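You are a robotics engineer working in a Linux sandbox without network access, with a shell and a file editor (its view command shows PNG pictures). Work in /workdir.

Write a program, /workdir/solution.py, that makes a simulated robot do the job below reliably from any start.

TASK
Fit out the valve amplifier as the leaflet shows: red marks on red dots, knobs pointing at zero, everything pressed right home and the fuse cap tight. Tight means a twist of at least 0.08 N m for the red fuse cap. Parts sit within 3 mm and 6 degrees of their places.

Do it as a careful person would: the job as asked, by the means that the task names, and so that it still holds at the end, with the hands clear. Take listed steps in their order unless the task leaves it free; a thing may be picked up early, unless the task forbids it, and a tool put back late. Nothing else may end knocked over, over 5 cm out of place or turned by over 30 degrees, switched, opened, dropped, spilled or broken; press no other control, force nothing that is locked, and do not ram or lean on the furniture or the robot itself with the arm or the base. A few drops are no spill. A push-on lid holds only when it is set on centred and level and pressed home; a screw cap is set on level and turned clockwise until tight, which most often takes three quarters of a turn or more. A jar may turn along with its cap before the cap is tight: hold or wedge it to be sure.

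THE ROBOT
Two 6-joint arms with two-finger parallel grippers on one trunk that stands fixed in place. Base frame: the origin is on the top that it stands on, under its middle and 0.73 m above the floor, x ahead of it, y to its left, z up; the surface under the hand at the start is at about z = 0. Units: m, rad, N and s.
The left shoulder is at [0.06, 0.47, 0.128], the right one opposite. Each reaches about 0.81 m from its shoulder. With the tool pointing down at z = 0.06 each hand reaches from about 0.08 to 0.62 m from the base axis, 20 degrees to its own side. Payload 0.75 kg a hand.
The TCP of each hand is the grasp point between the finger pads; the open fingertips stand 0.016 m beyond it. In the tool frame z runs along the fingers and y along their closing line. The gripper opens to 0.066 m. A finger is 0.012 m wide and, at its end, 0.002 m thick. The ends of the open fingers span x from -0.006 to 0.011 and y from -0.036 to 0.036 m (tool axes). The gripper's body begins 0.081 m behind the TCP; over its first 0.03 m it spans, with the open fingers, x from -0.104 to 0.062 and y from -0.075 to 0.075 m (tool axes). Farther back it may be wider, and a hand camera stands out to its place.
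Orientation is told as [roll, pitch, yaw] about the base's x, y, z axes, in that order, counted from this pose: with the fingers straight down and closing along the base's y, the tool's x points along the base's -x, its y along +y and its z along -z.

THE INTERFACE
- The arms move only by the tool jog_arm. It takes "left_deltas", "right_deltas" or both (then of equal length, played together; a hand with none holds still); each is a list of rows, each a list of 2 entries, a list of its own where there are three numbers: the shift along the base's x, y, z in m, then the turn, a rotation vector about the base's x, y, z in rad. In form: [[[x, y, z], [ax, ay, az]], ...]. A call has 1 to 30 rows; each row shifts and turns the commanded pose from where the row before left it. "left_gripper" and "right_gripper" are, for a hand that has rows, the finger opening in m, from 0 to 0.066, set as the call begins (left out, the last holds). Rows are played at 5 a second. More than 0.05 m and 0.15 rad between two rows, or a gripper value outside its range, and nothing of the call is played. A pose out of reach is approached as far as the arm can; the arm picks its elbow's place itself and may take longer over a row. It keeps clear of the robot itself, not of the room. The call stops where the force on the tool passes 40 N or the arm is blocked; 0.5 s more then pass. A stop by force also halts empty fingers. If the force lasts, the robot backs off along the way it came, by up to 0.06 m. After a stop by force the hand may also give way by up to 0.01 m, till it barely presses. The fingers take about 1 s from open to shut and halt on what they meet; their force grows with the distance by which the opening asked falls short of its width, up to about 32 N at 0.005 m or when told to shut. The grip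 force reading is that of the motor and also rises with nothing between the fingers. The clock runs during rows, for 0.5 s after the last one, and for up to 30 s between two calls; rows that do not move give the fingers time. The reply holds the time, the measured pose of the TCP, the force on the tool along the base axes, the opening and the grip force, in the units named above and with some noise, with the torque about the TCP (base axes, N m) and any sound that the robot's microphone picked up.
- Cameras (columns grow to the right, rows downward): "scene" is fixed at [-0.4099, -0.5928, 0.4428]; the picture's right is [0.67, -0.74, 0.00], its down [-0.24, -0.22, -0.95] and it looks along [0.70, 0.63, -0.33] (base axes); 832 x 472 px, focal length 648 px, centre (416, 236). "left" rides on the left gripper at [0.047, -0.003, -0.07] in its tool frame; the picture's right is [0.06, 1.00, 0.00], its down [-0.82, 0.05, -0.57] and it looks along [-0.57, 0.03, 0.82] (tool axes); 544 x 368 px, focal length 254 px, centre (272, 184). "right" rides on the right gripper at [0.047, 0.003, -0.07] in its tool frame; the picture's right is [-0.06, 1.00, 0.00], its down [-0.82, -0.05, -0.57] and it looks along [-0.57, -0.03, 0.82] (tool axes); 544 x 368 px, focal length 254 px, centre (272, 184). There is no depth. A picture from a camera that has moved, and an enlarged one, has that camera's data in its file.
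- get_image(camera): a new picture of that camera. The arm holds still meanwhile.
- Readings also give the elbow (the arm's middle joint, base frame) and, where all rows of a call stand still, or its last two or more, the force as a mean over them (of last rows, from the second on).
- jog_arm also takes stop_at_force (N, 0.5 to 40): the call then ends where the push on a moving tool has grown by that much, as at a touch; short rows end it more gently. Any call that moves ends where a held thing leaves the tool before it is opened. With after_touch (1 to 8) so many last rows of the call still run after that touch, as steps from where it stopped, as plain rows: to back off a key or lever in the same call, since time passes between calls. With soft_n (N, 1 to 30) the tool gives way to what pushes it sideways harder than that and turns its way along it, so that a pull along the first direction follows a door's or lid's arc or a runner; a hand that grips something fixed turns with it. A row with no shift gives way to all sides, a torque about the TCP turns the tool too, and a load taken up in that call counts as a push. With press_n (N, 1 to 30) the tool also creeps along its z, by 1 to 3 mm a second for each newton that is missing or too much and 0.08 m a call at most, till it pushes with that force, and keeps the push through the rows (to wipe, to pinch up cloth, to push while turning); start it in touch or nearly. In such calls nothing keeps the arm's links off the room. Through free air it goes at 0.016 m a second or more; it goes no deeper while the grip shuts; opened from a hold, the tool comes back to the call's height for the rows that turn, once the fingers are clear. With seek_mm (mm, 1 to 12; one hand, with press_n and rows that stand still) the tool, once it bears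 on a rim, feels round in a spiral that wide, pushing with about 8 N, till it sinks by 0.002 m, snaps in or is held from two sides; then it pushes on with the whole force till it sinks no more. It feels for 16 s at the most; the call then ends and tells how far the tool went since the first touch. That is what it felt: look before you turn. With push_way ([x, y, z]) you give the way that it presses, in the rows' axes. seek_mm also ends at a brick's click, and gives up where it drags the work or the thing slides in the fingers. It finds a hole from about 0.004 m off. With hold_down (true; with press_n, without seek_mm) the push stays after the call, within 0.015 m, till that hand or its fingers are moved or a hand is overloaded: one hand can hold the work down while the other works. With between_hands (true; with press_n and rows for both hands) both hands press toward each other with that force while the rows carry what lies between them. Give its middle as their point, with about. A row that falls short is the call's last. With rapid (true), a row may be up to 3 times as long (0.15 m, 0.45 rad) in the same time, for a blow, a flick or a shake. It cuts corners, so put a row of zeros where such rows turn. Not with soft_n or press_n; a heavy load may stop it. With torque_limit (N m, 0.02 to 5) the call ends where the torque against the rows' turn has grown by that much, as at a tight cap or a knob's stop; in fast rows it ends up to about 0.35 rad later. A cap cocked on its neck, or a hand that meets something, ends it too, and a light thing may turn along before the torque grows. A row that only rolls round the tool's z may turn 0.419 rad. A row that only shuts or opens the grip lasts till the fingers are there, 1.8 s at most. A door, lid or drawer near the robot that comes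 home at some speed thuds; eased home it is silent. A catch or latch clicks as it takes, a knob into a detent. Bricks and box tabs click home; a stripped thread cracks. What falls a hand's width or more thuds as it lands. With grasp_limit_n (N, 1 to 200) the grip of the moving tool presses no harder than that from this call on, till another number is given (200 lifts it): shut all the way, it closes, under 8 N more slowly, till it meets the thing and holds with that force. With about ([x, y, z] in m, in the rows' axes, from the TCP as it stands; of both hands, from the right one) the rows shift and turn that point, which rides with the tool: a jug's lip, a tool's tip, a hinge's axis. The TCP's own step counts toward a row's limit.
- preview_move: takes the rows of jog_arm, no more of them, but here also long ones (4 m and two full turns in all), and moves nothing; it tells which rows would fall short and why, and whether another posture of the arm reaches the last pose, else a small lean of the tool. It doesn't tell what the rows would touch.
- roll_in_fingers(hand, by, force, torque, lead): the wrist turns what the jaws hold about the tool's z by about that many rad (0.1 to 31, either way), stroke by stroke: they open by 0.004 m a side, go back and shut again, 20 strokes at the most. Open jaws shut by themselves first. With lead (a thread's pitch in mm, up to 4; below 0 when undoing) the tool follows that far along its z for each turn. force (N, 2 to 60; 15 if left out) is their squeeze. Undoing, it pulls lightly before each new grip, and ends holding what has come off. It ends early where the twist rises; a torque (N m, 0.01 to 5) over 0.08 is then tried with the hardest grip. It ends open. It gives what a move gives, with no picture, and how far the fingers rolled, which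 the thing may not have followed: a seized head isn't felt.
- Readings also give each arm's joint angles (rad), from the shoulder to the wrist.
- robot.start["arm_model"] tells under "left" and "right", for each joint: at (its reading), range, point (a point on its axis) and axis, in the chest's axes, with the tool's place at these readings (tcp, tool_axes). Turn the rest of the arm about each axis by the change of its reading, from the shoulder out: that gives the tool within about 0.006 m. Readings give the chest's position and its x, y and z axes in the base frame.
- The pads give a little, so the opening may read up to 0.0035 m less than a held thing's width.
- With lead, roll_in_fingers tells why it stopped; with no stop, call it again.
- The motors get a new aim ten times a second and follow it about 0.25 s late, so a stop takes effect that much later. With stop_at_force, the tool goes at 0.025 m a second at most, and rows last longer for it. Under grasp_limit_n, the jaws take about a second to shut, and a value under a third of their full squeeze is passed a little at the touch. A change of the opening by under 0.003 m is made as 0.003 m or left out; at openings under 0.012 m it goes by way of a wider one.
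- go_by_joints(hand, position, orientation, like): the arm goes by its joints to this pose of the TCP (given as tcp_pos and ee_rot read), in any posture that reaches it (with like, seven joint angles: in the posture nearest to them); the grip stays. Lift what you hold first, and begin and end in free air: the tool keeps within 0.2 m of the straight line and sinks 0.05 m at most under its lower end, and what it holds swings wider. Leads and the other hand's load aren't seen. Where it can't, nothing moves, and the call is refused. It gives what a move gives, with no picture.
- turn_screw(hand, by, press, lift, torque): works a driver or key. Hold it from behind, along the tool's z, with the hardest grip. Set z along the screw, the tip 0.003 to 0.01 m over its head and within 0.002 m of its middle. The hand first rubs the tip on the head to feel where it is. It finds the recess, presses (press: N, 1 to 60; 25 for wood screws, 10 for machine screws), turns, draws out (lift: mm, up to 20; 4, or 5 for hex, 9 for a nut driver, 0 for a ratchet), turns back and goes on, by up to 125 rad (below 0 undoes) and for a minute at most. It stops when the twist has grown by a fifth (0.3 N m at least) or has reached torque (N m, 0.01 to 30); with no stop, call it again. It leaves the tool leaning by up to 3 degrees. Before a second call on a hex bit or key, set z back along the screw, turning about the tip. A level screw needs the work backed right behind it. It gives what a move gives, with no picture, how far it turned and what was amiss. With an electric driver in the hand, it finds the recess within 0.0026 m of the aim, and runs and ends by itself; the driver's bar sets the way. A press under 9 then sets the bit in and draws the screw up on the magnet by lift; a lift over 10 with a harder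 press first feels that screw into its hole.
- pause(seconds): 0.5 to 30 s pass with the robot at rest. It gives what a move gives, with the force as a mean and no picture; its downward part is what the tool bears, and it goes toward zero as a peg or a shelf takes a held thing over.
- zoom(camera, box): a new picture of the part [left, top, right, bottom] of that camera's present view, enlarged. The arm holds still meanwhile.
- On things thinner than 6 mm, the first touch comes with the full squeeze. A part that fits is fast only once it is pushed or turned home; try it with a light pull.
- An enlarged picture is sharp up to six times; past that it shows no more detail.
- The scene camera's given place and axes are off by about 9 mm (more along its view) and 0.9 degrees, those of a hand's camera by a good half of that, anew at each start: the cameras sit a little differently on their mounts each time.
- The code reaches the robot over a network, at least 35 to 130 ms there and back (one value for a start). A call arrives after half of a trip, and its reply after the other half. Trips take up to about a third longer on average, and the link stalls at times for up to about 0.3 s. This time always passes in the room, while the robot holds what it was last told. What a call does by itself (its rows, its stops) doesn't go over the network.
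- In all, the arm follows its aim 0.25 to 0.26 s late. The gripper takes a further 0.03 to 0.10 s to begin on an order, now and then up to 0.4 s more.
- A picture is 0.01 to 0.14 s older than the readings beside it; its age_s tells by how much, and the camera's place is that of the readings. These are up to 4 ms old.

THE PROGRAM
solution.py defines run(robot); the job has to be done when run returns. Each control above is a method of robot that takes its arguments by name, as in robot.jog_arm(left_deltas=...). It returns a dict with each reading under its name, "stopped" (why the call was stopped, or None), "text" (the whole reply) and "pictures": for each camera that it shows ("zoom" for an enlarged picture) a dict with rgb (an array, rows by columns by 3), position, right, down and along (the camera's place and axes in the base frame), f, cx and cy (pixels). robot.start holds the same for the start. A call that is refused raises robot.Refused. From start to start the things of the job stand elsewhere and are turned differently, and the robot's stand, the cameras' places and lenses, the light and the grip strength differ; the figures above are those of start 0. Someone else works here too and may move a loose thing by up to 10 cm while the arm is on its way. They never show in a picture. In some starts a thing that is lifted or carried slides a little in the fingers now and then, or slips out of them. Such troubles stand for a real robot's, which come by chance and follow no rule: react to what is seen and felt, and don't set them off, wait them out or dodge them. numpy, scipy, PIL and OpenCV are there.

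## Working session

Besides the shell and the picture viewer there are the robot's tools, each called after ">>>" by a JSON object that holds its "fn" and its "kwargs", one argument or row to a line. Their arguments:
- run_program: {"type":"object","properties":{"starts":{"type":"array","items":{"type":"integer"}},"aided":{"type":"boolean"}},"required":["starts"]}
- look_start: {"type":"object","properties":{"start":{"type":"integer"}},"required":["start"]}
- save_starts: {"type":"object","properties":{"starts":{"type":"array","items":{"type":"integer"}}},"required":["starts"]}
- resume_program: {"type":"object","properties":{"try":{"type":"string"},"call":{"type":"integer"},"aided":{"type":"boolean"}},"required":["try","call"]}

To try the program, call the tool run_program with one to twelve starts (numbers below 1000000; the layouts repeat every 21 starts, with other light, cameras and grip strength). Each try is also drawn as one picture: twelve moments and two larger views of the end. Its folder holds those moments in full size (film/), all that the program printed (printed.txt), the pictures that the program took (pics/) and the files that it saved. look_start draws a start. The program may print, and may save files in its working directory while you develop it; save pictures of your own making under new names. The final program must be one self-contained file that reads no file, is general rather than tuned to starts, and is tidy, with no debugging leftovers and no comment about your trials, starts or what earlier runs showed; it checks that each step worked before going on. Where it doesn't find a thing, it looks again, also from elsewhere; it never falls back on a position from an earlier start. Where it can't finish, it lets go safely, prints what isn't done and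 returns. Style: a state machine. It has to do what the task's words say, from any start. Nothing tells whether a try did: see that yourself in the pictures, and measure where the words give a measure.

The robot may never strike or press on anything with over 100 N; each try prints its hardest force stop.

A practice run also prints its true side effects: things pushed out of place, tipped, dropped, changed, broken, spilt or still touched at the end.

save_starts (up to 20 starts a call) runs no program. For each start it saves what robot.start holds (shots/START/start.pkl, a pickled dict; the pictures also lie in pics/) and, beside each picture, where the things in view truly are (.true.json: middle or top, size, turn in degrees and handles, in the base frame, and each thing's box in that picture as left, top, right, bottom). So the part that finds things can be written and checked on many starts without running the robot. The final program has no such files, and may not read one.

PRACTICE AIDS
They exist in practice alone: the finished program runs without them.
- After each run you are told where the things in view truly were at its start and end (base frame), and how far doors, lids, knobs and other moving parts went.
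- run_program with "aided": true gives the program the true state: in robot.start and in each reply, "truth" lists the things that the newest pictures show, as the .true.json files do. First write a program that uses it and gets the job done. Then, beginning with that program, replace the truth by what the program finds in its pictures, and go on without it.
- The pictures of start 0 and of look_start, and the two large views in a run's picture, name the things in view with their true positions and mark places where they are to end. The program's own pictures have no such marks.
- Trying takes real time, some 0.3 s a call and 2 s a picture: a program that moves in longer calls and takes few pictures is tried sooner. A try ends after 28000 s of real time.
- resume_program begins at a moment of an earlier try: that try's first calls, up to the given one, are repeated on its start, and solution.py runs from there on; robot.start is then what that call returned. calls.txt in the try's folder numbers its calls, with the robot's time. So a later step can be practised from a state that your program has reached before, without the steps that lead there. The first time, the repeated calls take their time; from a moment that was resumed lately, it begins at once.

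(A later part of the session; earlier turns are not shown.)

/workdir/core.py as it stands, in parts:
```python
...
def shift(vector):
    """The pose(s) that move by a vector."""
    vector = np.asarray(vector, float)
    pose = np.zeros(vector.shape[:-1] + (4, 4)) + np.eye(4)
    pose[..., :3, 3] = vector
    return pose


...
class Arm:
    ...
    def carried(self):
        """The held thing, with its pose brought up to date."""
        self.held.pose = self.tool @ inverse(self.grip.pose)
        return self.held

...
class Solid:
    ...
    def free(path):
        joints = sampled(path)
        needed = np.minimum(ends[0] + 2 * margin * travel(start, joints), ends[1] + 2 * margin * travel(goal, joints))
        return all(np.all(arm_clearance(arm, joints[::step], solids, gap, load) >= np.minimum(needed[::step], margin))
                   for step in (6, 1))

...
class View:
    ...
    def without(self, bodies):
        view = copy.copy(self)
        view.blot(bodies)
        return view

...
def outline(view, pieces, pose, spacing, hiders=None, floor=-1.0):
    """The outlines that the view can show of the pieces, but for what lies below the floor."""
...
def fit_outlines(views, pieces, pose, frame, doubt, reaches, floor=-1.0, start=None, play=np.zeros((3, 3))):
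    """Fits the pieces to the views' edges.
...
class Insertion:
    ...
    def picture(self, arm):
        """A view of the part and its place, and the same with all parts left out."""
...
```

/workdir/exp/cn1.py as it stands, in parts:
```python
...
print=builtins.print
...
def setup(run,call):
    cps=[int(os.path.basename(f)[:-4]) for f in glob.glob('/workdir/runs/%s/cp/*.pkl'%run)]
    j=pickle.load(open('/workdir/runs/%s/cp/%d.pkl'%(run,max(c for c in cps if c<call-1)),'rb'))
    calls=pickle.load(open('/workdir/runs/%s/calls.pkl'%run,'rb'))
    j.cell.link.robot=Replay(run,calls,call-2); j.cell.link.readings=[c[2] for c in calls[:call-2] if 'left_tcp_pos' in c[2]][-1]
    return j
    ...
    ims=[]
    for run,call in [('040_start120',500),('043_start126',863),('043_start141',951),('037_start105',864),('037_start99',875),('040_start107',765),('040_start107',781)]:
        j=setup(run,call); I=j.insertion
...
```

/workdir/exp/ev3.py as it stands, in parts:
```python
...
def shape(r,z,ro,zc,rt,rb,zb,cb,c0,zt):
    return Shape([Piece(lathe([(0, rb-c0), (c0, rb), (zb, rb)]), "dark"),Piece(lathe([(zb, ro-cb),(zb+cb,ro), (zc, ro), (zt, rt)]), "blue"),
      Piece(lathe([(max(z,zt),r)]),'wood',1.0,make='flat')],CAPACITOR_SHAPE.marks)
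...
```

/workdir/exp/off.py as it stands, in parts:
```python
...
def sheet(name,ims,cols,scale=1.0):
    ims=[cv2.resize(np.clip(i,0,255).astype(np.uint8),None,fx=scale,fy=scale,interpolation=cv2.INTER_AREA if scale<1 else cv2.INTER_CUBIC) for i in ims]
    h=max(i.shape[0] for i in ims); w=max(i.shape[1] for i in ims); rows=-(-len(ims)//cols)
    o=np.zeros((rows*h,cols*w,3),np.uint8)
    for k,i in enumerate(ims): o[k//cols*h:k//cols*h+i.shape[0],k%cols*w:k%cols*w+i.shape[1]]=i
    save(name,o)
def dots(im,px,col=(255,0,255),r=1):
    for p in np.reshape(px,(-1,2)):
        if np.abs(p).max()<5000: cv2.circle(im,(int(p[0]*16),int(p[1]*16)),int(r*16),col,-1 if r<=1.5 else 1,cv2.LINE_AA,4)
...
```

```bash
cd /workdir; cat > exp/cn2.py <<'EOF'
from cn1 import *
ims=[]
for run,call in [('046_start1001',908),('046_start1001',979),('043_start126',863),('043_start141',951),('037_start105',864),('037_start99',875),('040_start120',500)]:
    j=setup(run,call); I=j.insertion
    if I.arm.held: I.arm.carried()
    I.picture(I.arm); v,b=I.picture(I.watcher); v=v.without(I.thing.bodies)
    im=np.ascontiguousarray((255*(v.rgb/255)**0.75*(0.6+0.4*v.free[...,None])).astype(np.uint8))
    print(run,call,I.kind.name)
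    for d in ([0,0,0],[3,0,0],[0,3,0],[-6,0,0],[0,-8,0],[15,0,0],[48,0,0]):
        o=[]
        for th in j.cell.fitted:
            if th is I.thing: continue
            pose=I.watched@shift(MM*np.array(d))@th.home
            f=fit_outlines([v],th.kind.shape.body,pose,pose,[0.5*MM]*3+[0.005]*3,(1.5*MM,MM),PLATE)
            o.append('%s %.2f/%.0f'%(th.kind.name.replace('small ','s').replace('large ','l')[:6],f.score,f.amount.sum()*1000))
            if not any(d): dots(im,outline(v,th.kind.shape.body,f.pose,2*MM,floor=PLATE).pixels,(0,255,0),0.7)
        print('   ',d,' | '.join(o))
    ims.append(im)
sheet('a.png',ims,3,0.9)
EOF
cd exp; python3 cn2.py
```

```text
046_start1001 908 guard
    [0, 0, 0] capaci 0.70/110 | fuse c 0.00/0 | lknob 0.23/124 | sknob 0.24/94 | svalve 0.59/222 | svalve 0.59/259 | lvalve 0.46/293 | fuse 0.00/0
    [3, 0, 0] capaci 0.13/94 | fuse c 0.00/0 | lknob 0.09/126 | sknob 0.07/94 | svalve 0.20/233 | svalve 0.22/264 | lvalve 0.19/274 | fuse 0.00/0
    [0, 3, 0] capaci 0.71/103 | fuse c 0.00/0 | lknob 0.23/126 | sknob 0.24/94 | svalve 0.18/242 | svalve 0.56/263 | lvalve 0.48/283 | fuse 0.00/0
    [-6, 0, 0] capaci 0.11/146 | fuse c 0.00/0 | lknob 0.11/124 | sknob 0.04/91 | svalve 0.17/187 | svalve 0.14/262 | lvalve 0.16/329 | fuse 0.00/0
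    [0, -8, 0] capaci 0.03/127 | fuse c 0.00/0 | lknob 0.05/127 | sknob 0.22/88 | svalve 0.12/188 | svalve 0.22/228 | lvalve 0.19/269 | fuse 0.00/0
    [15, 0, 0] capaci 0.01/63 | fuse c 0.00/0 | lknob 0.01/120 | sknob 0.03/90 | svalve 0.09/263 | svalve 0.10/270 | lvalve 0.14/216 | fuse 0.00/0
    [48, 0, 0] capaci 0.00/0 | fuse c 0.00/0 | lknob 0.09/126 | sknob 0.04/38 | svalve 0.59/259 | svalve 0.18/270 | lvalve 0.05/223 | fuse 0.00/0
046_start1001 979 guard
    [0, 0, 0] capaci 0.77/171 | fuse c 0.00/0 | lknob 0.28/127 | sknob 0.33/86 | svalve 0.61/257 | svalve 0.59/255 | lvalve 0.53/274 | fuse 0.00/0
    [3, 0, 0] capaci 0.75/166 | fuse c 0.00/0 | lknob 0.14/125 | sknob 0.16/89 | svalve 0.33/256 | svalve 0.24/256 | lvalve 0.24/265 | fuse 0.00/0
    [0, 3, 0] capaci 0.78/171 | fuse c 0.00/0 | lknob 0.28/126 | sknob 0.33/88 | svalve 0.56/260 | svalve 0.56/255 | lvalve 0.52/278 | fuse 0.00/0
    [-6, 0, 0] capaci 0.09/197 | fuse c 0.00/0 | lknob 0.13/125 | sknob 0.11/88 | svalve 0.19/219 | svalve 0.15/255 | lvalve 0.12/316 | fuse 0.00/0
    [0, -8, 0] capaci 0.02/180 | fuse c 0.00/0 | lknob 0.17/128 | sknob 0.30/82 | svalve 0.25/219 | svalve 0.26/226 | lvalve 0.21/255 | fuse 0.00/0
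    [15, 0, 0] capaci 0.06/98 | fuse c 0.00/0 | lknob 0.06/125 | sknob 0.03/84 | svalve 0.09/253 | svalve 0.09/250 | lvalve 0.15/207 | fuse 0.00/0
    [48, 0, 0] capaci 0.00/0 | fuse c 0.00/0 | lknob 0.13/109 | sknob 0.02/36 | svalve 0.59/255 | svalve 0.14/252 | lvalve 0.03/223 | fuse 0.00/0
043_start126 863 guard
    [0, 0, 0] capaci 0.65/213 | fuse c 0.03/41 | lknob 0.24/113 | sknob 0.23/82 | svalve 0.48/236 | svalve 0.51/184 | lvalve 0.41/274 | fuse 0.05/28
    [3, 0, 0] capaci 0.64/210 | fuse c 0.04/36 | lknob 0.15/114 | sknob 0.18/77 | svalve 0.23/238 | svalve 0.26/191 | lvalve 0.28/246 | fuse 0.00/6
    [0, 3, 0] capaci 0.65/211 | fuse c 0.00/38 | lknob 0.24/113 | sknob 0.23/79 | svalve 0.29/242 | svalve 0.29/192 | lvalve 0.28/279 | fuse 0.00/20
    [-6, 0, 0] capaci 0.09/262 | fuse c 0.01/53 | lknob 0.12/114 | sknob 0.21/80 | svalve 0.17/242 | svalve 0.18/201 | lvalve 0.15/311 | fuse 0.07/64
    [0, -8, 0] capaci 0.03/249 | fuse c 0.00/48 | lknob 0.09/158 | sknob 0.13/101 | svalve 0.20/232 | svalve 0.07/192 | lvalve 0.17/253 | fuse 0.04/43
    [15, 0, 0] capaci 0.04/137 | fuse c 0.00/0 | lknob 0.12/113 | sknob 0.08/79 | svalve 0.08/242 | svalve 0.11/239 | lvalve 0.13/188 | fuse 0.00/0
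    [48, 0, 0] capaci 0.00/0 | fuse c 0.00/0 | lknob 0.08/110 | sknob 0.02/55 | svalve 0.15/232 | svalve 0.48/236 | lvalve 0.05/272 | fuse 0.00/0
043_start141 951 guard
    [0, 0, 0] capaci 0.75/222 | fuse c 0.17/36 | lknob 0.38/168 | svalve 0.53/257 | svalve 0.51/257 | lvalve 0.58/309 | fuse 0.00/12 | sknob 0.22/121
    [3, 0, 0] capaci 0.70/219 | fuse c 0.11/31 | lknob 0.20/173 | svalve 0.14/257 | svalve 0.18/259 | lvalve 0.21/293 | fuse 0.00/0 | sknob 0.14/131
    [0, 3, 0] capaci 0.75/222 | fuse c 0.16/36 | lknob 0.38/169 | svalve 0.53/248 | svalve 0.49/255 | lvalve 0.57/314 | fuse 0.00/0 | sknob 0.21/120
    [-6, 0, 0] capaci 0.13/254 | fuse c 0.00/48 | lknob 0.17/170 | svalve 0.15/216 | svalve 0.11/256 | lvalve 0.15/330 | fuse 0.11/47 | sknob 0.11/125
    [0, -8, 0] capaci 0.03/275 | fuse c 0.02/43 | lknob 0.15/163 | svalve 0.19/252 | svalve 0.24/250 | lvalve 0.20/299 | fuse 0.15/28 | sknob 0.22/102
    [15, 0, 0] capaci 0.07/145 | fuse c 0.00/0 | lknob 0.17/172 | svalve 0.08/253 | svalve 0.06/259 | lvalve 0.11/255 | fuse 0.00/0 | sknob 0.12/128
    [48, 0, 0] capaci 0.00/0 | fuse c 0.00/0 | lknob 0.08/172 | svalve 0.51/257 | svalve 0.15/259 | lvalve 0.04/300 | fuse 0.00/0 | sknob 0.07/50
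037_start105 864 guard
    [0, 0, 0] capaci 0.69/223 | fuse c 0.03/48 | lknob 0.24/116 | sknob 0.25/90 | svalve 0.54/184 | svalve 0.54/228 | lvalve 0.41/292 | fuse 0.06/49
    [3, 0, 0] capaci 0.57/214 | fuse c 0.03/43 | lknob 0.12/113 | sknob 0.17/88 | svalve 0.19/231 | svalve 0.23/239 | lvalve 0.27/258 | fuse 0.06/30
    [0, 3, 0] capaci 0.70/221 | fuse c 0.01/47 | lknob 0.23/119 | sknob 0.25/84 | svalve 0.33/191 | svalve 0.26/240 | lvalve 0.28/290 | fuse 0.03/36
    [-6, 0, 0] capaci 0.17/231 | fuse c 0.01/60 | lknob 0.10/116 | sknob 0.21/92 | svalve 0.21/201 | svalve 0.20/233 | lvalve 0.17/311 | fuse 0.09/64
    [0, -8, 0] capaci 0.10/264 | fuse c 0.00/55 | lknob 0.12/167 | sknob 0.15/103 | svalve 0.11/228 | svalve 0.26/229 | lvalve 0.17/279 | fuse 0.09/62
    [15, 0, 0] capaci 0.04/141 | fuse c 0.00/11 | lknob 0.22/115 | sknob 0.11/91 | svalve 0.11/233 | svalve 0.11/233 | lvalve 0.16/206 | fuse 0.00/0
    [48, 0, 0] capaci 0.00/0 | fuse c 0.00/0 | lknob 0.17/104 | sknob 0.03/74 | svalve 0.54/228 | svalve 0.19/232 | lvalve 0.04/227 | fuse 0.00/0
037_start99 875 capacitor
    [0, 0, 0] svalve 0.89/28 | svalve 0.69/264 | lvalve 0.67/241
    [3, 0, 0] svalve 0.03/42 | svalve 0.20/273 | lvalve 0.23/242
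    [0, 3, 0] svalve 0.30/23 | svalve 0.40/264 | lvalve 0.67/242
    [-6, 0, 0] svalve 0.03/11 | svalve 0.25/246 | lvalve 0.16/242
    [0, -8, 0] svalve 0.11/54 | svalve 0.13/277 | lvalve 0.10/239
    [15, 0, 0] svalve 0.11/98 | svalve 0.14/284 | lvalve 0.11/244
    [48, 0, 0] svalve 0.69/264 | svalve 0.18/290 | lvalve 0.06/91
040_start120 500 capacitor
    [0, 0, 0] svalve 0.67/61 | svalve 0.70/243 | lvalve 0.74/158
    [3, 0, 0] svalve 0.05/74 | svalve 0.16/245 | lvalve 0.20/142
    [0, 3, 0] svalve 0.39/48 | svalve 0.68/243 | lvalve 0.72/158
    [-6, 0, 0] svalve 0.00/10 | svalve 0.13/248 | lvalve 0.05/177
    [0, -8, 0] svalve 0.03/75 | svalve 0.08/222 | lvalve 0.11/132
    [15, 0, 0] svalve 0.19/117 | svalve 0.07/249 | lvalve 0.09/81
    [48, 0, 0] svalve 0.70/243 | svalve 0.13/167 | lvalve 0.07/112
```

```bash
cd /workdir; ls; ls src; grep -n "still_watched" -r src | head
```

```text
__pycache__
bak
build.py
core.py
dev_full.py
exp
lg.py
mont.py
pic.py
pics
runs
sh.sh
shots
solution.py
src
st.py
start0
v
00_head.py
01_trace.py
10_geometry.py
20_kinematics.py
30_arm.py
40_space.py
50_view.py
52_chassis.py
54_shapes.py
56_fitting.py
58_things.py
60_looking.py
62_examining.py
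64_finding.py
70_cell.py
74_planning.py
80_handling.py
84_inserting.py
86_screwing.py
90_job.py
src/84_inserting.py:124:    def still_watched(self, view):
src/84_inserting.py:141:            watched = self.still_watched(side_bare)
```

```bash
cd /workdir; cat src/84_inserting.py
```

```text
# ------------------------------------------------------------------------------------------------
# Fitting a part to the chassis. One hand holds it, and both cameras see it with the chassis.
# ------------------------------------------------------------------------------------------------

HOVER = 4 * MM
RIM_FORCE, LIGHT_PULL = 12.0, 10.0
# A part is past the rim when no more than this share of its way is left.
PAST_RIM = 0.75
# Where to aim each time that a part has stopped on the rim: a valve is turned, the rest step aside.
TWISTS = turn("z", DEG * np.array([0, 0, 4, -4, 8, -8]))
SIDESTEPS = shift(1.4 * MM * np.array([[0, 0, 0], [0, 0, 0], [1, 0, 0], [-1, 0, 0], [0, 1, 0], [0, -1, 0]]))


class Insertion:
    """The chassis has one pose that suits the holding arm, with what is left of its errors, and one as it is watched."""

    def __init__(self, cell, arm, home):
        self.cell, self.arm, self.home = cell, arm, home
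        self.watcher, self.thing, self.kind = cell.other(arm), arm.held, arm.held.kind
        self.chassis = self.watched = cell.chassis
        self.nudges = TWISTS if self.kind in PLUG_INS else SIDESTEPS
        self.near_spots = SPOT_PLACES[np.argsort(length(SPOT_PLACES - place(home)))[:30]]
        self.snaps = cell.link.snaps
        self.tries = self.looks = self.seatings = self.presses = 0
        self.easy_twists = []

    @property
    def snapped(self):
        return self.cell.link.snaps > self.snaps

    @property
    def down(self):
        return -self.chassis[:3, 2]

    @property
    def floor(self):
        """The height below which the part is hidden in the chassis."""
        return place(self.chassis @ self.home)[2] + (self.kind.depth if self.kind is FUSE else -MM)

    @property
    def feet(self):
        """The part's lowest points in the tool's frame."""
        return moved(inverse(self.arm.grip.pose), self.kind.tips)

    @property
    def reckoned(self):
        """The held part's pose in the frame of its home, by the arm's readings."""
        return inverse(self.chassis @ self.home) @ self.arm.carried().pose

    @property
    def height(self):
        return self.reckoned[2, 3]

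    @property
    def deep(self):
        """Whether the held part is past the rim; the cap is turned on from there."""
        return self.height < (self.kind.depth + 2 * MM if self.kind is CAP else PAST_RIM * self.kind.depth)

    @property
    def at_its_place(self):
        """Whether the part is still held, and so low over its place that it may have caught there."""
        return (self.arm.held is self.thing and self.height < self.kind.depth + HOVER
                and length(place(self.reckoned)[:2]) < 0.015)

    def tool_at(self, height):
        return self.chassis @ shift(UP * height) @ self.home @ self.nudges[self.tries] @ self.arm.grip.pose

    def miss(self, pose):
        """How far aside the tips are, for a pose in the frame of the home."""
        return length((moved(pose, self.kind.tips) - self.kind.tips)[:, :2]).max()

    # Looking

    def watch(self):
        """Brings the other camera to where it sees the part's place, clear of the holding hand's way.

        It looks from another side than the holding hand's camera does. One of the two should see the
        red mark of a valve, and a knob shows only between the fingers.
        """
        cell, arm = self.cell, self.arm
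        tools = np.array([self.tool_at(self.kind.depth), self.tool_at(0), self.tool_at(0) @ shift(-UP * STAND_OFF)])
        stops = [arm_solids(arm, joints) for joints in (*arm.solve(tools, -0.2), arm.joints) if np.isfinite(joints[0])]
        home = self.chassis @ self.home
        points = moved(home, self.kind.balls[:, :3] * [1, 1, 0] + UP * (self.kind.depth + HOVER))
        points = np.unique(points.round(3), axis=0)
        joints, far, tilt, azimuth = vantages(self.watcher, place(home, UP * 0.02), [0.2, 0.25, 0.31, 0.38, 0.45],
                                              DEG * np.array([35, 45, 55, 65]), circle(24), circle(8))
        part = cell.sees(self.watcher, joints, points, self.thing, stops[0]).mean(1)
        marks = cell.sees(self.watcher, joints, moved(self.chassis, self.near_spots + UP * 2 * MM), more=stops[0]).mean(1)
        ways, sight = pointing(azimuth, tilt, 0)[:, :3, 2], unit(place(home) - place(tools[0], CAMERA_ON_TOOL))
        costs = 3 * far + 1.5 * np.abs(tilt - 55 * DEG) + 5 * np.maximum(ways @ sight - 0.65, 0)
        costs += 12 * np.maximum(0.4 - marks, 0) - marks - 3 * part
        if self.kind in PLUG_INS:
            facing = ways @ home[:3, 1]
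            costs += 3 * np.clip(0.35 - np.maximum(facing, sight @ home[:3, 1]), 0, 0.4) - 0.35 * facing
        if self.kind in KNOBS:
            costs += 1.5 * (ways @ tools[0, :3, 1] / np.sin(tilt)) ** 4
        cell.go_to_best(self.watcher, joints, costs + 0.05 * travel(self.watcher.joints, joints), sum(stops, []))

    def picture(self, arm):
        """A view of the part and its place, and the same with all parts left out."""
        points = np.vstack([moved(self.chassis, [*self.near_spots, place(self.home)]),
                            moved(self.thing.pose, self.kind.balls[:, :3])])
        view = arm.look(points, 0.008)
        if arm is self.watcher:
            fingers = finger_corners(self.arm.tool, self.arm.opening)
            ranges = [length(corners[:4].mean(0) - place(view.pose)) for corners in fingers]
            view.blot([corners for corners, far in zip(fingers, ranges) if far < min(ranges) + 0.7 * self.arm.opening])
        return view, view.without([body for thing in {self.thing, *self.cell.fitted} for body in thing.bodies])

    def chassis_in(self, view, expected):
        """The chassis as a view shows it, or None."""
        chassis, seen = track_chassis(view, expected, CALIBRATED, (5 * MM, 3 * MM, 2 * MM, MM))
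        trace("marks", count=len(seen))
        marked = len(seen) >= 7
        if self.kind in (FUSE, CAP):
            holder = (chassis if marked else expected) @ shift([*FUSE_HOLDER, PLATE])
            fit = find_holder(view, holder, 3 * MM if marked else 8 * MM)
            trace("holder", view=view, fit=fit, thing=Thing(Kind("holder", HOLDER_SHAPE, [], [], ()), holder))
            if fit.score >= (FAIR_FIT if marked else PLAIN_FIT):
                return fit.pose @ shift([*-FUSE_HOLDER, -PLATE])
        return chassis if marked else None

    def still_watched(self, view):
        """The watched chassis, where too few marks show to find it anew but enough to tell that it has stayed."""
        change, sight = glimpse_chassis(view, self.watched)
        trace("stayed", shift=sight is not None and (change / MM).round(1))
        if sight is None or length(change) > 1.5 * MM:
            raise Setback("the chassis is not where it was")
        return shift(change) @ self.watched

    def look(self):
        """Finds the chassis anew.

        Returns the holding hand's view; the other's, if that shows the chassis, placed to suit the
        holding arm; and by how much that may be misplaced.
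        """
        (own, own_bare), (side, side_bare) = self.picture(self.arm), self.picture(self.watcher)
        chassis, watched = self.chassis_in(own_bare, self.chassis), self.chassis_in(side_bare, self.watched)
        if chassis is None and watched is None:
            watched = self.still_watched(side_bare)
        self.cell.set_chassis(watched if chassis is None else chassis)
        play = np.zeros((3, 3))
        if chassis is None:
            chassis = watched @ inverse(self.watched) @ self.chassis
            across = np.eye(3) - along(place(self.thing.pose) - place(side.pose))
            change, sight = glimpse_chassis(own_bare, chassis)
            trace("glimpse", shift=sight is not None and (change / MM).round(1))
            chassis = shift(change) @ chassis
            play = ARM_ERROR * across if sight is None else ARM_ERROR * along(sight) + VIEW_ERROR * across
        self.chassis = chassis
        if watched is None:
            return own, [], play
        self.watched = watched
        return own, [side.taken_from(chassis @ inverse(watched) @ side.pose)], play

    def measure(self, widely=False):
        """Finds the held part and the chassis anew; returns the part's pose in the frame of its home."""
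        if self.arm.has_lost_hold():
            raise Setback(f"the {self.kind.name} slipped out of the fingers")
        self.arm.carried()
        own, sides, play = self.look()
        # The holding arm creeps between the pictures.
        sides = [view.taken_from(own.tool @ inverse(self.arm.tool) @ view.pose) for view in sides]
        self.thing.pose = own.tool @ inverse(self.arm.grip.pose)
        fit_part = partial(fit_held, [own, *sides], self.thing, self.arm.grip, floor=self.floor, play=play)
        fit = fit_part(WIDE_REACHES[not widely:], starts=likely_errors(self.kind)[:None if widely else 1])
        if self.kind in KNOBS:
            fit = unless_beaten(fit_part(WIDE_REACHES[2:], slack=0.3), fit)
        trace("measure", views=[own, *(view.taken_from(shift(fit.drift) @ view.pose) for view in sides)], thing=self.thing, fit=fit, error=inverse(shift(fit.drift) @ self.chassis @ self.home) @ fit.pose, arm=self.arm, chassis=shift(fit.drift) @ self.chassis)
        if fit.score < 0.8 * GOOD_FIT:
            raise Setback(f"the {self.kind.name} does not show where the fingers should hold it")
        self.arm.grip.pose, self.chassis = inverse(fit.pose) @ own.tool, shift(fit.drift) @ self.chassis
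        return self.reckoned

    def inspect(self):
        """The pose of the released part in the frame of its home, or None if it does not show there."""
        own, sides, play = self.look()
        home, views = self.chassis @ self.home, sides if play.any() else [own, *sides]
        aside = 1.5 * MM if len(views) > 1 else 0.4 * MM
        doubt = [aside, aside, 5 * MM, 0.02, 0.02, 0.1 if self.kind.shape.marks else 0.005]
        fit = best_fit(fit_outlines(views, self.kind.shape.pieces, home, home, doubt, (3 * MM, 1.5 * MM, MM), self.floor,
                                    shift(UP * height) @ home) for height in np.arange(0, self.kind.depth, 4 * MM))
        trace("inspect", views=views, thing=self.thing, fit=fit, error=inverse(home) @ fit.pose, chassis=self.chassis)
        return inverse(home) @ fit.pose if fit.score >= 0.8 * GOOD_FIT else None

    # Moving

    def arrive(self):
        """Brings the part high over its place, then down to where it is seen well."""
        cell, arm = self.cell, self.arm
        cell.park(self.watcher)
        low = self.kind.depth + self.kind.headroom
        hovers = np.array([self.tool_at(height) for height in np.linspace(low, max(low, 0.11), 9)])
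        joints = arm.solve(hovers, 0.02)
        steady = np.cumprod(np.abs(np.diff(joints, axis=0)).max(1) < 0.25).sum()
        cell.go(arm, arm.reach(hovers[steady]))
        check_hold(cell, arm)
        self.watch()
        self.look()
        arm.line(self.tool_at(low), 0.2)
        self.measure(widely=True)
        arm.line(self.tool_at(low - 5 * MM), 0.15)

    def align(self):
        """Brings the part's tips just over its place."""
        height = self.kind.depth + HOVER
        for attempt in range(4):
            self.arm.line(self.tool_at(height), 0.12)
            self.arm.settle(self.tool_at(height), self.down, self.feet)
            error = inverse(self.nudges[self.tries]) @ self.measure(widely=attempt == 0)
            if self.miss(error) < MM and lean(error) < 1.5 * DEG and abs(heading(error)) < 1.5 * DEG:
                return
        if self.miss(error) > 2.2 * MM or lean(error) > 4 * DEG:
            raise Setback(f"the {self.kind.name} does not come to rest over its place")

    def push(self):
        """Pushes the part down, gently as long as it may be on the rim; returns whether it is past the rim."""
        def past_rim(left):
            return left + self.kind.stop < PAST_RIM * self.kind.depth

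        return past_rim(self.arm.push(self.down, self.height - self.kind.stop, self.feet.mean(0),
                                      lambda left: min(self.kind.push, np.inf if past_rim(left) else RIM_FORCE)))

    def press(self):
        """Pushes the part in, feeling for the way if it stops on the rim; returns whether it went in."""
        if not self.push() and not self.snapped and self.kind is not FUSE:
            sunk = self.arm.seek(self.down, 3)
            if sunk > (1 - PAST_RIM) * self.kind.depth and self.miss(self.reckoned) < 5 * MM and not self.snapped:
                self.push()
        if self.snapped or not self.deep:
            return self.snapped
        if self.kind in (FUSE, CAP):
            # The fingers hide what the holder does not, so the look can only tell that the chassis has stayed.
            self.look()
        else:
            self.measure(widely=True)
        return self.deep and self.miss(self.reckoned) < 3.5 * MM and lean(self.reckoned) < 10 * DEG

    def draw_out(self):
        """Draws the part up with a light pull; returns False if it holds fast."""
        way_out = max(self.kind.depth - self.height, 0) + HOVER
        left = self.arm.push(-self.down, way_out, self.feet.mean(0), lambda _: LIGHT_PULL)
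        if left > HOVER / 2 and (self.deep or self.snapped):
            return False
        self.arm.back_off(-self.down, 2 * HOVER)
        return True

    def try_anew(self):
        self.tries = (self.tries + 1) % len(self.nudges)
        if self.tries == 0:
            raise Setback(f"the {self.kind.name} does not go into its place")
        check_hold(self.cell, self.arm)
        self.measure(widely=True)

    def press_home(self, height):
        """Presses with the fingertips on the top of the released part, which stands that high."""
        cell, home, presses = self.cell, self.chassis @ self.home, presses_for(self.kind)
        costs = np.array([hold_costs(cell, arm, self.thing, home[None], presses, 0.02, 35 * DEG)[0] + (arm is self.watcher)
                          + 0.3 * travel(arm.joints, np.nan_to_num(arm.solve(home @ [press.pose for press in presses])))
                          for arm in cell.arms])
        if not np.isfinite(costs.min()):
            raise Setback(f"no hand can press on the {self.kind.name}")
        which, index = np.unravel_index(cell.varied(costs).argmin(), costs.shape)
        arm, press = cell.arms[which], presses[index]
        cell.park(cell.other(arm))
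        cell.go(arm, arm.reach(shift(UP * (height + 0.02)) @ home @ press.pose), press.gap)
        above = shift(UP * (height + HOVER)) @ home @ press.pose
        arm.line(above, 0.12)
        arm.settle(above, self.down, FINGERTIP)
        arm.push(self.down, height + HOVER + 5 * MM, FINGERTIP.mean(0), lambda _: MOST_FORCE)
        arm.back_off(UP)
        arm.set_gap(WIDE_OPEN)
        self.presses += 1
```

```bash
cd /workdir; cat exp/cn2.py; cat exp/ed.py
```

```text
from cn1 import *
ims=[]
for run,call in [('046_start1001',908),('046_start1001',979),('043_start126',863),('043_start141',951),('037_start105',864),('037_start99',875),('040_start120',500)]:
    j=setup(run,call); I=j.insertion
    if I.arm.held: I.arm.carried()
    I.picture(I.arm); v,b=I.picture(I.watcher); v=v.without(I.thing.bodies)
    im=np.ascontiguousarray((255*(v.rgb/255)**0.75*(0.6+0.4*v.free[...,None])).astype(np.uint8))
    print(run,call,I.kind.name)
    for d in ([0,0,0],[3,0,0],[0,3,0],[-6,0,0],[0,-8,0],[15,0,0],[48,0,0]):
        o=[]
        for th in j.cell.fitted:
            if th is I.thing: continue
            pose=I.watched@shift(MM*np.array(d))@th.home
            f=fit_outlines([v],th.kind.shape.body,pose,pose,[0.5*MM]*3+[0.005]*3,(1.5*MM,MM),PLATE)
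            o.append('%s %.2f/%.0f'%(th.kind.name.replace('small ','s').replace('large ','l')[:6],f.score,f.amount.sum()*1000))
            if not any(d): dots(im,outline(v,th.kind.shape.body,f.pose,2*MM,floor=PLATE).pixels,(0,255,0),0.7)
        print('   ',d,' | '.join(o))
    ims.append(im)
sheet('a.png',ims,3,0.9)
def sub(f,a,b,cnt=1):
    f='/workdir/'+(f if '/' in f else 'src/'+f); s=open(f).read(); assert a in s,(f,a); open(f,'w').write(s.replace(a,b,cnt))
def between(f,a,b,new):
    f='/workdir/'+(f if '/' in f else 'src/'+f); s=open(f).read(); i=s.index(a); j=s.index(b,i) if b else len(s); open(f,'w').write(s[:i]+new+s[j:])
```

```bash
cd /workdir; sed -n 1,140p src/56_fitting.py; cat exp/cn1.py | head -40
```

```text
# ------------------------------------------------------------------------------------------------
# Fitting a shape's outlines to the edges in pictures
# ------------------------------------------------------------------------------------------------

CLEAR_EDGE = 0.12


@dataclass
class Outline:
    """Points on the outlines of pieces: in the room, in the picture, and their outward normals."""
    points: np.ndarray
    pixels: np.ndarray
    normals: np.ndarray
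    owners: np.ndarray


def outline(view, pieces, pose, spacing, hiders=None, floor=-1.0):
    """The outlines that the view can show of the pieces, but for what lies below the floor."""
    camera = inverse(pose) @ view.pose
    points, normals, owners = [], [], []
    for index, piece in enumerate(pieces):
        ring = cv2.convexHull(view.project(piece.corners, camera).astype(np.float32), returnPoints=False).ravel()
        ring = np.append(ring, ring[0])
        rays = (piece.corners[ring] - place(camera)) @ camera[:3, :3]
        sides = np.cross(rays[1:], rays[:-1])
        run = np.concatenate([[0], np.cumsum(2 * length(sides) / length(rays[1:] + rays[:-1]) + 1e-9)])
        count = max(4, int(run[-1] / spacing))
        marks = (np.arange(count) + 0.5) * run[-1] / count
        side = np.searchsorted(run, marks) - 1
        share = ((marks - run[side]) / (run[side + 1] - run[side]))[:, None]
        points.append(piece.corners[ring[side]] * (1 - share) + piece.corners[ring[side + 1]] * share)
        normals.append(unit(sides[side, :2]))
        owners.append(np.full(count, index))
    points, normals, owners = np.vstack(points), np.vstack(normals), np.concatenate(owners)
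    placed = moved(pose, points)
    pixels = view.project(placed)
    seen = view.shows(pixels) & (placed[:, 2] > floor)
    solid = np.array([piece.make == "solid" for piece in pieces])[owners]
    for piece in pieces if hiders is None else hiders:
        exposed = seen & solid if piece.make == "glass" else seen
        if piece.make != "flat" and exposed.any():
            seen[exposed] = ~piece.hides(place(camera), points[exposed])
    return Outline(placed[seen], pixels[seen], normals[seen], owners[seen])


def contrast(pieces, owners, drops):
    """How well the changes of log colour from inside to outside (n x ... x 3) suit each piece's look."""
    weights = np.float32([LOOKS[piece.look] or (0, 0, 0) for piece in pieces])[owners]
    weights = weights.reshape(len(owners), *[1] * (drops.ndim - 2), 3)
    return np.where(weights.any(-1), (drops * weights).sum(-1), length(drops) * 0.7)


def edge_candidates(view, pieces, line, reach):
    """For each outline point the strongest few edges across it: their distances (m) and strengths."""
    scale = view.focal / np.maximum((line.points - place(view.pose)) @ view.pose[:3, 2], 0.02)
    step = max(0.7, np.median(scale) * reach / 14)
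    count = max(int(np.median(scale) * reach / step), 1) + 4
    steps = np.arange(-count, count + 1) * step
    across = line.pixels[:, None] + steps[:, None] * line.normals[:, None]
    onward = line.normals[:, None, ::-1] * [-1, 1] * np.maximum(1, 0.4 * MM * scale)[:, None, None]
    profile = sum(sample(view.logs(step * 0.7), across + k * onward) for k in (-1, 0, 1)) / 3
    drops = (profile[:, :-4] + 2 * profile[:, 1:-3] - 2 * profile[:, 3:-1] - profile[:, 4:]) / 3
    response = contrast(pieces, line.owners, drops) * view.shows_well(across[:, 2:-2])
    before, at, after = response[:, :-2], response[:, 1:-1], response[:, 2:]
    strength = np.where((at > before) & (at >= after) & (at > 0), at ** 2 / (at ** 2 + CLEAR_EDGE ** 2), 0)
    offsets = (steps[3:-3] + peak_offset(before, at, after) * step) / scale[:, None]
    best = np.argsort(-strength, 1)[:, :5]
    return np.take_along_axis(offsets, best, 1), np.take_along_axis(strength, best, 1), scale


@dataclass
class Fit:
    """A fitted pose; support tells for each piece what share of its outline lay on edges."""
    pose: np.ndarray
    score: float = 0.0
    support: np.ndarray = None
    amount: np.ndarray = None
    drift: np.ndarray = None


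def fit_outlines(views, pieces, pose, frame, doubt, reaches, floor=-1.0, start=None, play=np.zeros((3, 3))):
    """Fits the pieces to the views' edges.

    The pose is what is expected, within doubt (six numbers, in the frame); the search begins at
    start, or there, and reaches less far in each round. All views but the first may have drifted
    together, by about the play's columns.
    """
    x, doubt = np.zeros(9), np.array([*doubt, 1, 1, 1])
    if start is not None:
        x[:6] = numbers(inverse(frame) @ start @ inverse(pose) @ frame)
    weights = np.array([piece.weight for piece in pieces])
    spacing = max(1.2 * MM, length(np.ptp(np.vstack([piece.corners for piece in pieces]), axis=0)) / 60)
    for reach in reaches:
        current = frame @ motion(x)
        rows = []
        for index, view in enumerate(views):
            view = view.taken_from(shift(play @ x[6:]) @ view.pose) if index else view
            line = outline(view, pieces, current @ inverse(frame) @ pose, spacing, floor=floor)
            if len(line.owners) >= 4:
                offsets, strengths, scale = edge_candidates(view, pieces, line, reach)
                local = moved(inverse(current), line.points)
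                nudged = [view.project(moved(frame @ motion(x[:6] + 1e-5 * nudge), local)) for nudge in np.eye(6)]
                slopes = np.einsum("knd,nd->nk", nudged - line.pixels, line.normals) / 1e-5 / scale[:, None]
                slopes = np.hstack([slopes, -slopes[:, :3] @ frame[:3, :3].T @ play * (index > 0)])
                rows.append((offsets, strengths, slopes, line.owners, np.maximum(0.2 * MM, 0.6 / scale)))
        if not rows:
            return Fit(pose, 0.0, np.zeros(len(pieces)), np.zeros(len(pieces)), np.zeros(3))
        offsets, strengths, slopes, owners, noise = map(np.concatenate, zip(*rows))
        change = np.zeros(9)
        for share in np.geomspace(1 / 2, 1 / 6, 8):
            blur = np.maximum(noise, reach * share)
            belief = strengths * np.exp(-0.5 * ((offsets - (slopes @ change)[:, None]) / blur[:, None]) ** 2)
            total = belief.sum(1) + 1e-9
            trust = 0.3 * weights[owners] * total / (total + 0.15) / blur ** 2
            normal = slopes.T @ (slopes * trust[:, None]) + np.diag(1 / doubt ** 2)
            change = np.linalg.solve(normal, slopes.T @ (trust * (belief * offsets).sum(1) / total) - x / doubt ** 2)
        x = x + change
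    misses = (offsets - (slopes @ change)[:, None]) / (1.6 * noise[:, None])
    hits = (strengths * np.exp(-0.5 * misses ** 2)).max(1)
    amount = np.bincount(owners, minlength=len(pieces)) * spacing
    support = np.bincount(owners, hits, len(pieces)) * spacing / (amount + 1e-9)
    score = (support * amount) @ weights / (amount @ weights)
    return Fit(frame @ motion(x) @ inverse(frame) @ pose, score, support, amount, play @ x[6:])


def scan_outline(view, pieces, poses, shifts, cell, hiders=None, floor=-1.0, spacing=None):
    """How strongly edges support each pose moved by each shift: poses by shifts, in metres of outline."""
    weights = np.array([piece.weight for piece in pieces])
    spacing = spacing or 1.5 * cell
    scale = view.focal / length(place(poses[0]) - place(view.pose))
    step = max(1.0, 0.7 * cell * scale)
    logs = view.logs(0.6 * step)
    scores = np.zeros((len(poses), len(shifts)))
    for index, pose in enumerate(poses):
        line = outline(view, pieces, pose, spacing, hiders, floor)
        if len(line.owners):
            pixels = view.project(line.points[:, None] + shifts)
            normals = step * line.normals[:, None]
            drop = contrast(pieces, line.owners, sample(logs, pixels - normals) - sample(logs, pixels + normals))
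            gain = drop * np.abs(drop) / (drop ** 2 + CLEAR_EDGE ** 2) * view.shows_well(pixels)
import sys; sys.path[:0]=['/workdir','/workdir/exp']
import h2, core, pickle, glob, os, json, builtins
from off import *
core.trace=lambda *a,**k:None
print=builtins.print
class Replay:
    def __init__(s,run,calls,n): s.run,s.calls,s.n=run,calls,n
    class Refused(Exception): pass
    def __getattr__(s,name):
        def g(**k):
            s.n+=1; nm,kk,r=s.calls[s.n-1]; assert nm in('zoom','get_image'),nm
            fs=[f for f in sorted(glob.glob('/workdir/runs/%s/pics/*.png'%s.run),key=lambda f:int(os.path.basename(f).split('_')[0])) if '/000_' not in f]; f=fs[sum(c[0] in('zoom','get_image') for c in s.calls[:s.n])-1]; meta=json.load(open(f[:-3]+'json'))
            pic=dict(meta,rgb=np.array(Image.open(f).convert('RGB')))
            return dict(r,pictures={'zoom':pic,'left':pic,'right':pic})
        return g
def setup(run,call):
    cps=[int(os.path.basename(f)[:-4]) for f in glob.glob('/workdir/runs/%s/cp/*.pkl'%run)]
    j=pickle.load(open('/workdir/runs/%s/cp/%d.pkl'%(run,max(c for c in cps if c<call-1)),'rb'))
    calls=pickle.load(open('/workdir/runs/%s/calls.pkl'%run,'rb'))
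    j.cell.link.robot=Replay(run,calls,call-2); j.cell.link.readings=[c[2] for c in calls[:call-2] if 'left_tcp_pos' in c[2]][-1]
    return j
if __name__=='__main__':
    ims=[]
    for run,call in [('040_start120',500),('043_start126',863),('043_start141',951),('037_start105',864),('037_start99',875),('040_start107',765),('040_start107',781)]:
        j=setup(run,call); I=j.insertion
        if j.state is State.BRING:
            arm=j.cell.holder; I=Insertion(j.cell,arm,j.plan.choose_home(arm))
        if I.arm.held: I.arm.carried()
        for arm,exp in((I.arm,I.chassis),(I.watcher,I.watched)):
            v,b=I.picture(arm); idx,px=find_marks(b,exp,5*MM)
            sights,offs=unit(b.rays(px)),place(b.pose)-moved(exp,SPOT_PLACES[idx]); sh=offs-sights*(sights*offs).sum(1,keepdims=True)
            c,seen=track_chassis(b,exp,CALIBRATED,(5*MM,3*MM,2*MM,MM))
            print(run,call,j.state.name,I.kind.name,'own' if arm is I.arm else 'side',len(seen),[(SPOTS[i][0],round(float(length(s)*1000),1)) for i,s in zip(idx,sh)])
            im=np.ascontiguousarray((255*(b.rgb/255)**0.75*(0.6+0.4*b.free[...,None])).astype(np.uint8)); dots(im,b.project(moved(exp,SPOT_PLACES)),(255,128,0)); dots(im,px,(0,255,0),5); text(im,run+' %d'%call); ims.append(im)
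    sheet('a.png',ims,4,0.75)
```

```bash
cd /workdir/exp; timeout 500 python3 cn2.py 2>&1 | grep -v "\[3, 0\|\[0, 3\|\[0, -8" | cut -c1-220
```

```text
046_start1001 908 guard
    [0, 0, 0] capaci 0.70/110 | fuse c 0.00/0 | lknob 0.23/124 | sknob 0.24/94 | svalve 0.59/222 | svalve 0.59/259 | lvalve 0.46/293 | fuse 0.00/0
    [-6, 0, 0] capaci 0.11/146 | fuse c 0.00/0 | lknob 0.11/124 | sknob 0.04/91 | svalve 0.17/187 | svalve 0.14/262 | lvalve 0.16/329 | fuse 0.00/0
    [15, 0, 0] capaci 0.01/63 | fuse c 0.00/0 | lknob 0.01/120 | sknob 0.03/90 | svalve 0.09/263 | svalve 0.10/270 | lvalve 0.14/216 | fuse 0.00/0
    [48, 0, 0] capaci 0.00/0 | fuse c 0.00/0 | lknob 0.09/126 | sknob 0.04/38 | svalve 0.59/259 | svalve 0.18/270 | lvalve 0.05/223 | fuse 0.00/0
046_start1001 979 guard
    [0, 0, 0] capaci 0.77/171 | fuse c 0.00/0 | lknob 0.28/127 | sknob 0.33/86 | svalve 0.61/257 | svalve 0.59/255 | lvalve 0.53/274 | fuse 0.00/0
    [-6, 0, 0] capaci 0.09/197 | fuse c 0.00/0 | lknob 0.13/125 | sknob 0.11/88 | svalve 0.19/219 | svalve 0.15/255 | lvalve 0.12/316 | fuse 0.00/0
    [15, 0, 0] capaci 0.06/98 | fuse c 0.00/0 | lknob 0.06/125 | sknob 0.03/84 | svalve 0.09/253 | svalve 0.09/250 | lvalve 0.15/207 | fuse 0.00/0
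    [48, 0, 0] capaci 0.00/0 | fuse c 0.00/0 | lknob 0.13/109 | sknob 0.02/36 | svalve 0.59/255 | svalve 0.14/252 | lvalve 0.03/223 | fuse 0.00/0
043_start126 863 guard
    [0, 0, 0] capaci 0.65/213 | fuse c 0.03/41 | lknob 0.24/113 | sknob 0.23/82 | svalve 0.48/236 | svalve 0.51/184 | lvalve 0.41/274 | fuse 0.05/28
    [-6, 0, 0] capaci 0.09/262 | fuse c 0.01/53 | lknob 0.12/114 | sknob 0.21/80 | svalve 0.17/242 | svalve 0.18/201 | lvalve 0.15/311 | fuse 0.07/64
    [15, 0, 0] capaci 0.04/137 | fuse c 0.00/0 | lknob 0.12/113 | sknob 0.08/79 | svalve 0.08/242 | svalve 0.11/239 | lvalve 0.13/188 | fuse 0.00/0
    [48, 0, 0] capaci 0.00/0 | fuse c 0.00/0 | lknob 0.08/110 | sknob 0.02/55 | svalve 0.15/232 | svalve 0.48/236 | lvalve 0.05/272 | fuse 0.00/0
043_start141 951 guard
    [0, 0, 0] capaci 0.75/222 | fuse c 0.17/36 | lknob 0.38/168 | svalve 0.53/257 | svalve 0.51/257 | lvalve 0.58/309 | fuse 0.00/12 | sknob 0.22/121
    [-6, 0, 0] capaci 0.13/254 | fuse c 0.00/48 | lknob 0.17/170 | svalve 0.15/216 | svalve 0.11/256 | lvalve 0.15/330 | fuse 0.11/47 | sknob 0.11/125
    [15, 0, 0] capaci 0.07/145 | fuse c 0.00/0 | lknob 0.17/172 | svalve 0.08/253 | svalve 0.06/259 | lvalve 0.11/255 | fuse 0.00/0 | sknob 0.12/128
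    [48, 0, 0] capaci 0.00/0 | fuse c 0.00/0 | lknob 0.08/172 | svalve 0.51/257 | svalve 0.15/259 | lvalve 0.04/300 | fuse 0.00/0 | sknob 0.07/50
037_start105 864 guard
    [0, 0, 0] capaci 0.69/223 | fuse c 0.03/48 | lknob 0.24/116 | sknob 0.25/90 | svalve 0.54/184 | svalve 0.54/228 | lvalve 0.41/292 | fuse 0.06/49
    [-6, 0, 0] capaci 0.17/231 | fuse c 0.01/60 | lknob 0.10/116 | sknob 0.21/92 | svalve 0.21/201 | svalve 0.20/233 | lvalve 0.17/311 | fuse 0.09/64
    [15, 0, 0] capaci 0.04/141 | fuse c 0.00/11 | lknob 0.22/115 | sknob 0.11/91 | svalve 0.11/233 | svalve 0.11/233 | lvalve 0.16/206 | fuse 0.00/0
    [48, 0, 0] capaci 0.00/0 | fuse c 0.00/0 | lknob 0.17/104 | sknob 0.03/74 | svalve 0.54/228 | svalve 0.19/232 | lvalve 0.04/227 | fuse 0.00/0
037_start99 875 capacitor
    [0, 0, 0] svalve 0.89/28 | svalve 0.69/264 | lvalve 0.67/241
    [-6, 0, 0] svalve 0.03/11 | svalve 0.25/246 | lvalve 0.16/242
    [15, 0, 0] svalve 0.11/98 | svalve 0.14/284 | lvalve 0.11/244
    [48, 0, 0] svalve 0.69/264 | svalve 0.18/290 | lvalve 0.06/91
040_start120 500 capacitor
    [0, 0, 0] svalve 0.67/61 | svalve 0.70/243 | lvalve 0.74/158
    [-6, 0, 0] svalve 0.00/10 | svalve 0.13/248 | lvalve 0.05/177
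    [15, 0, 0] svalve 0.19/117 | svalve 0.07/249 | lvalve 0.09/81
    [48, 0, 0] svalve 0.70/243 | svalve 0.13/167 | lvalve 0.07/112
```

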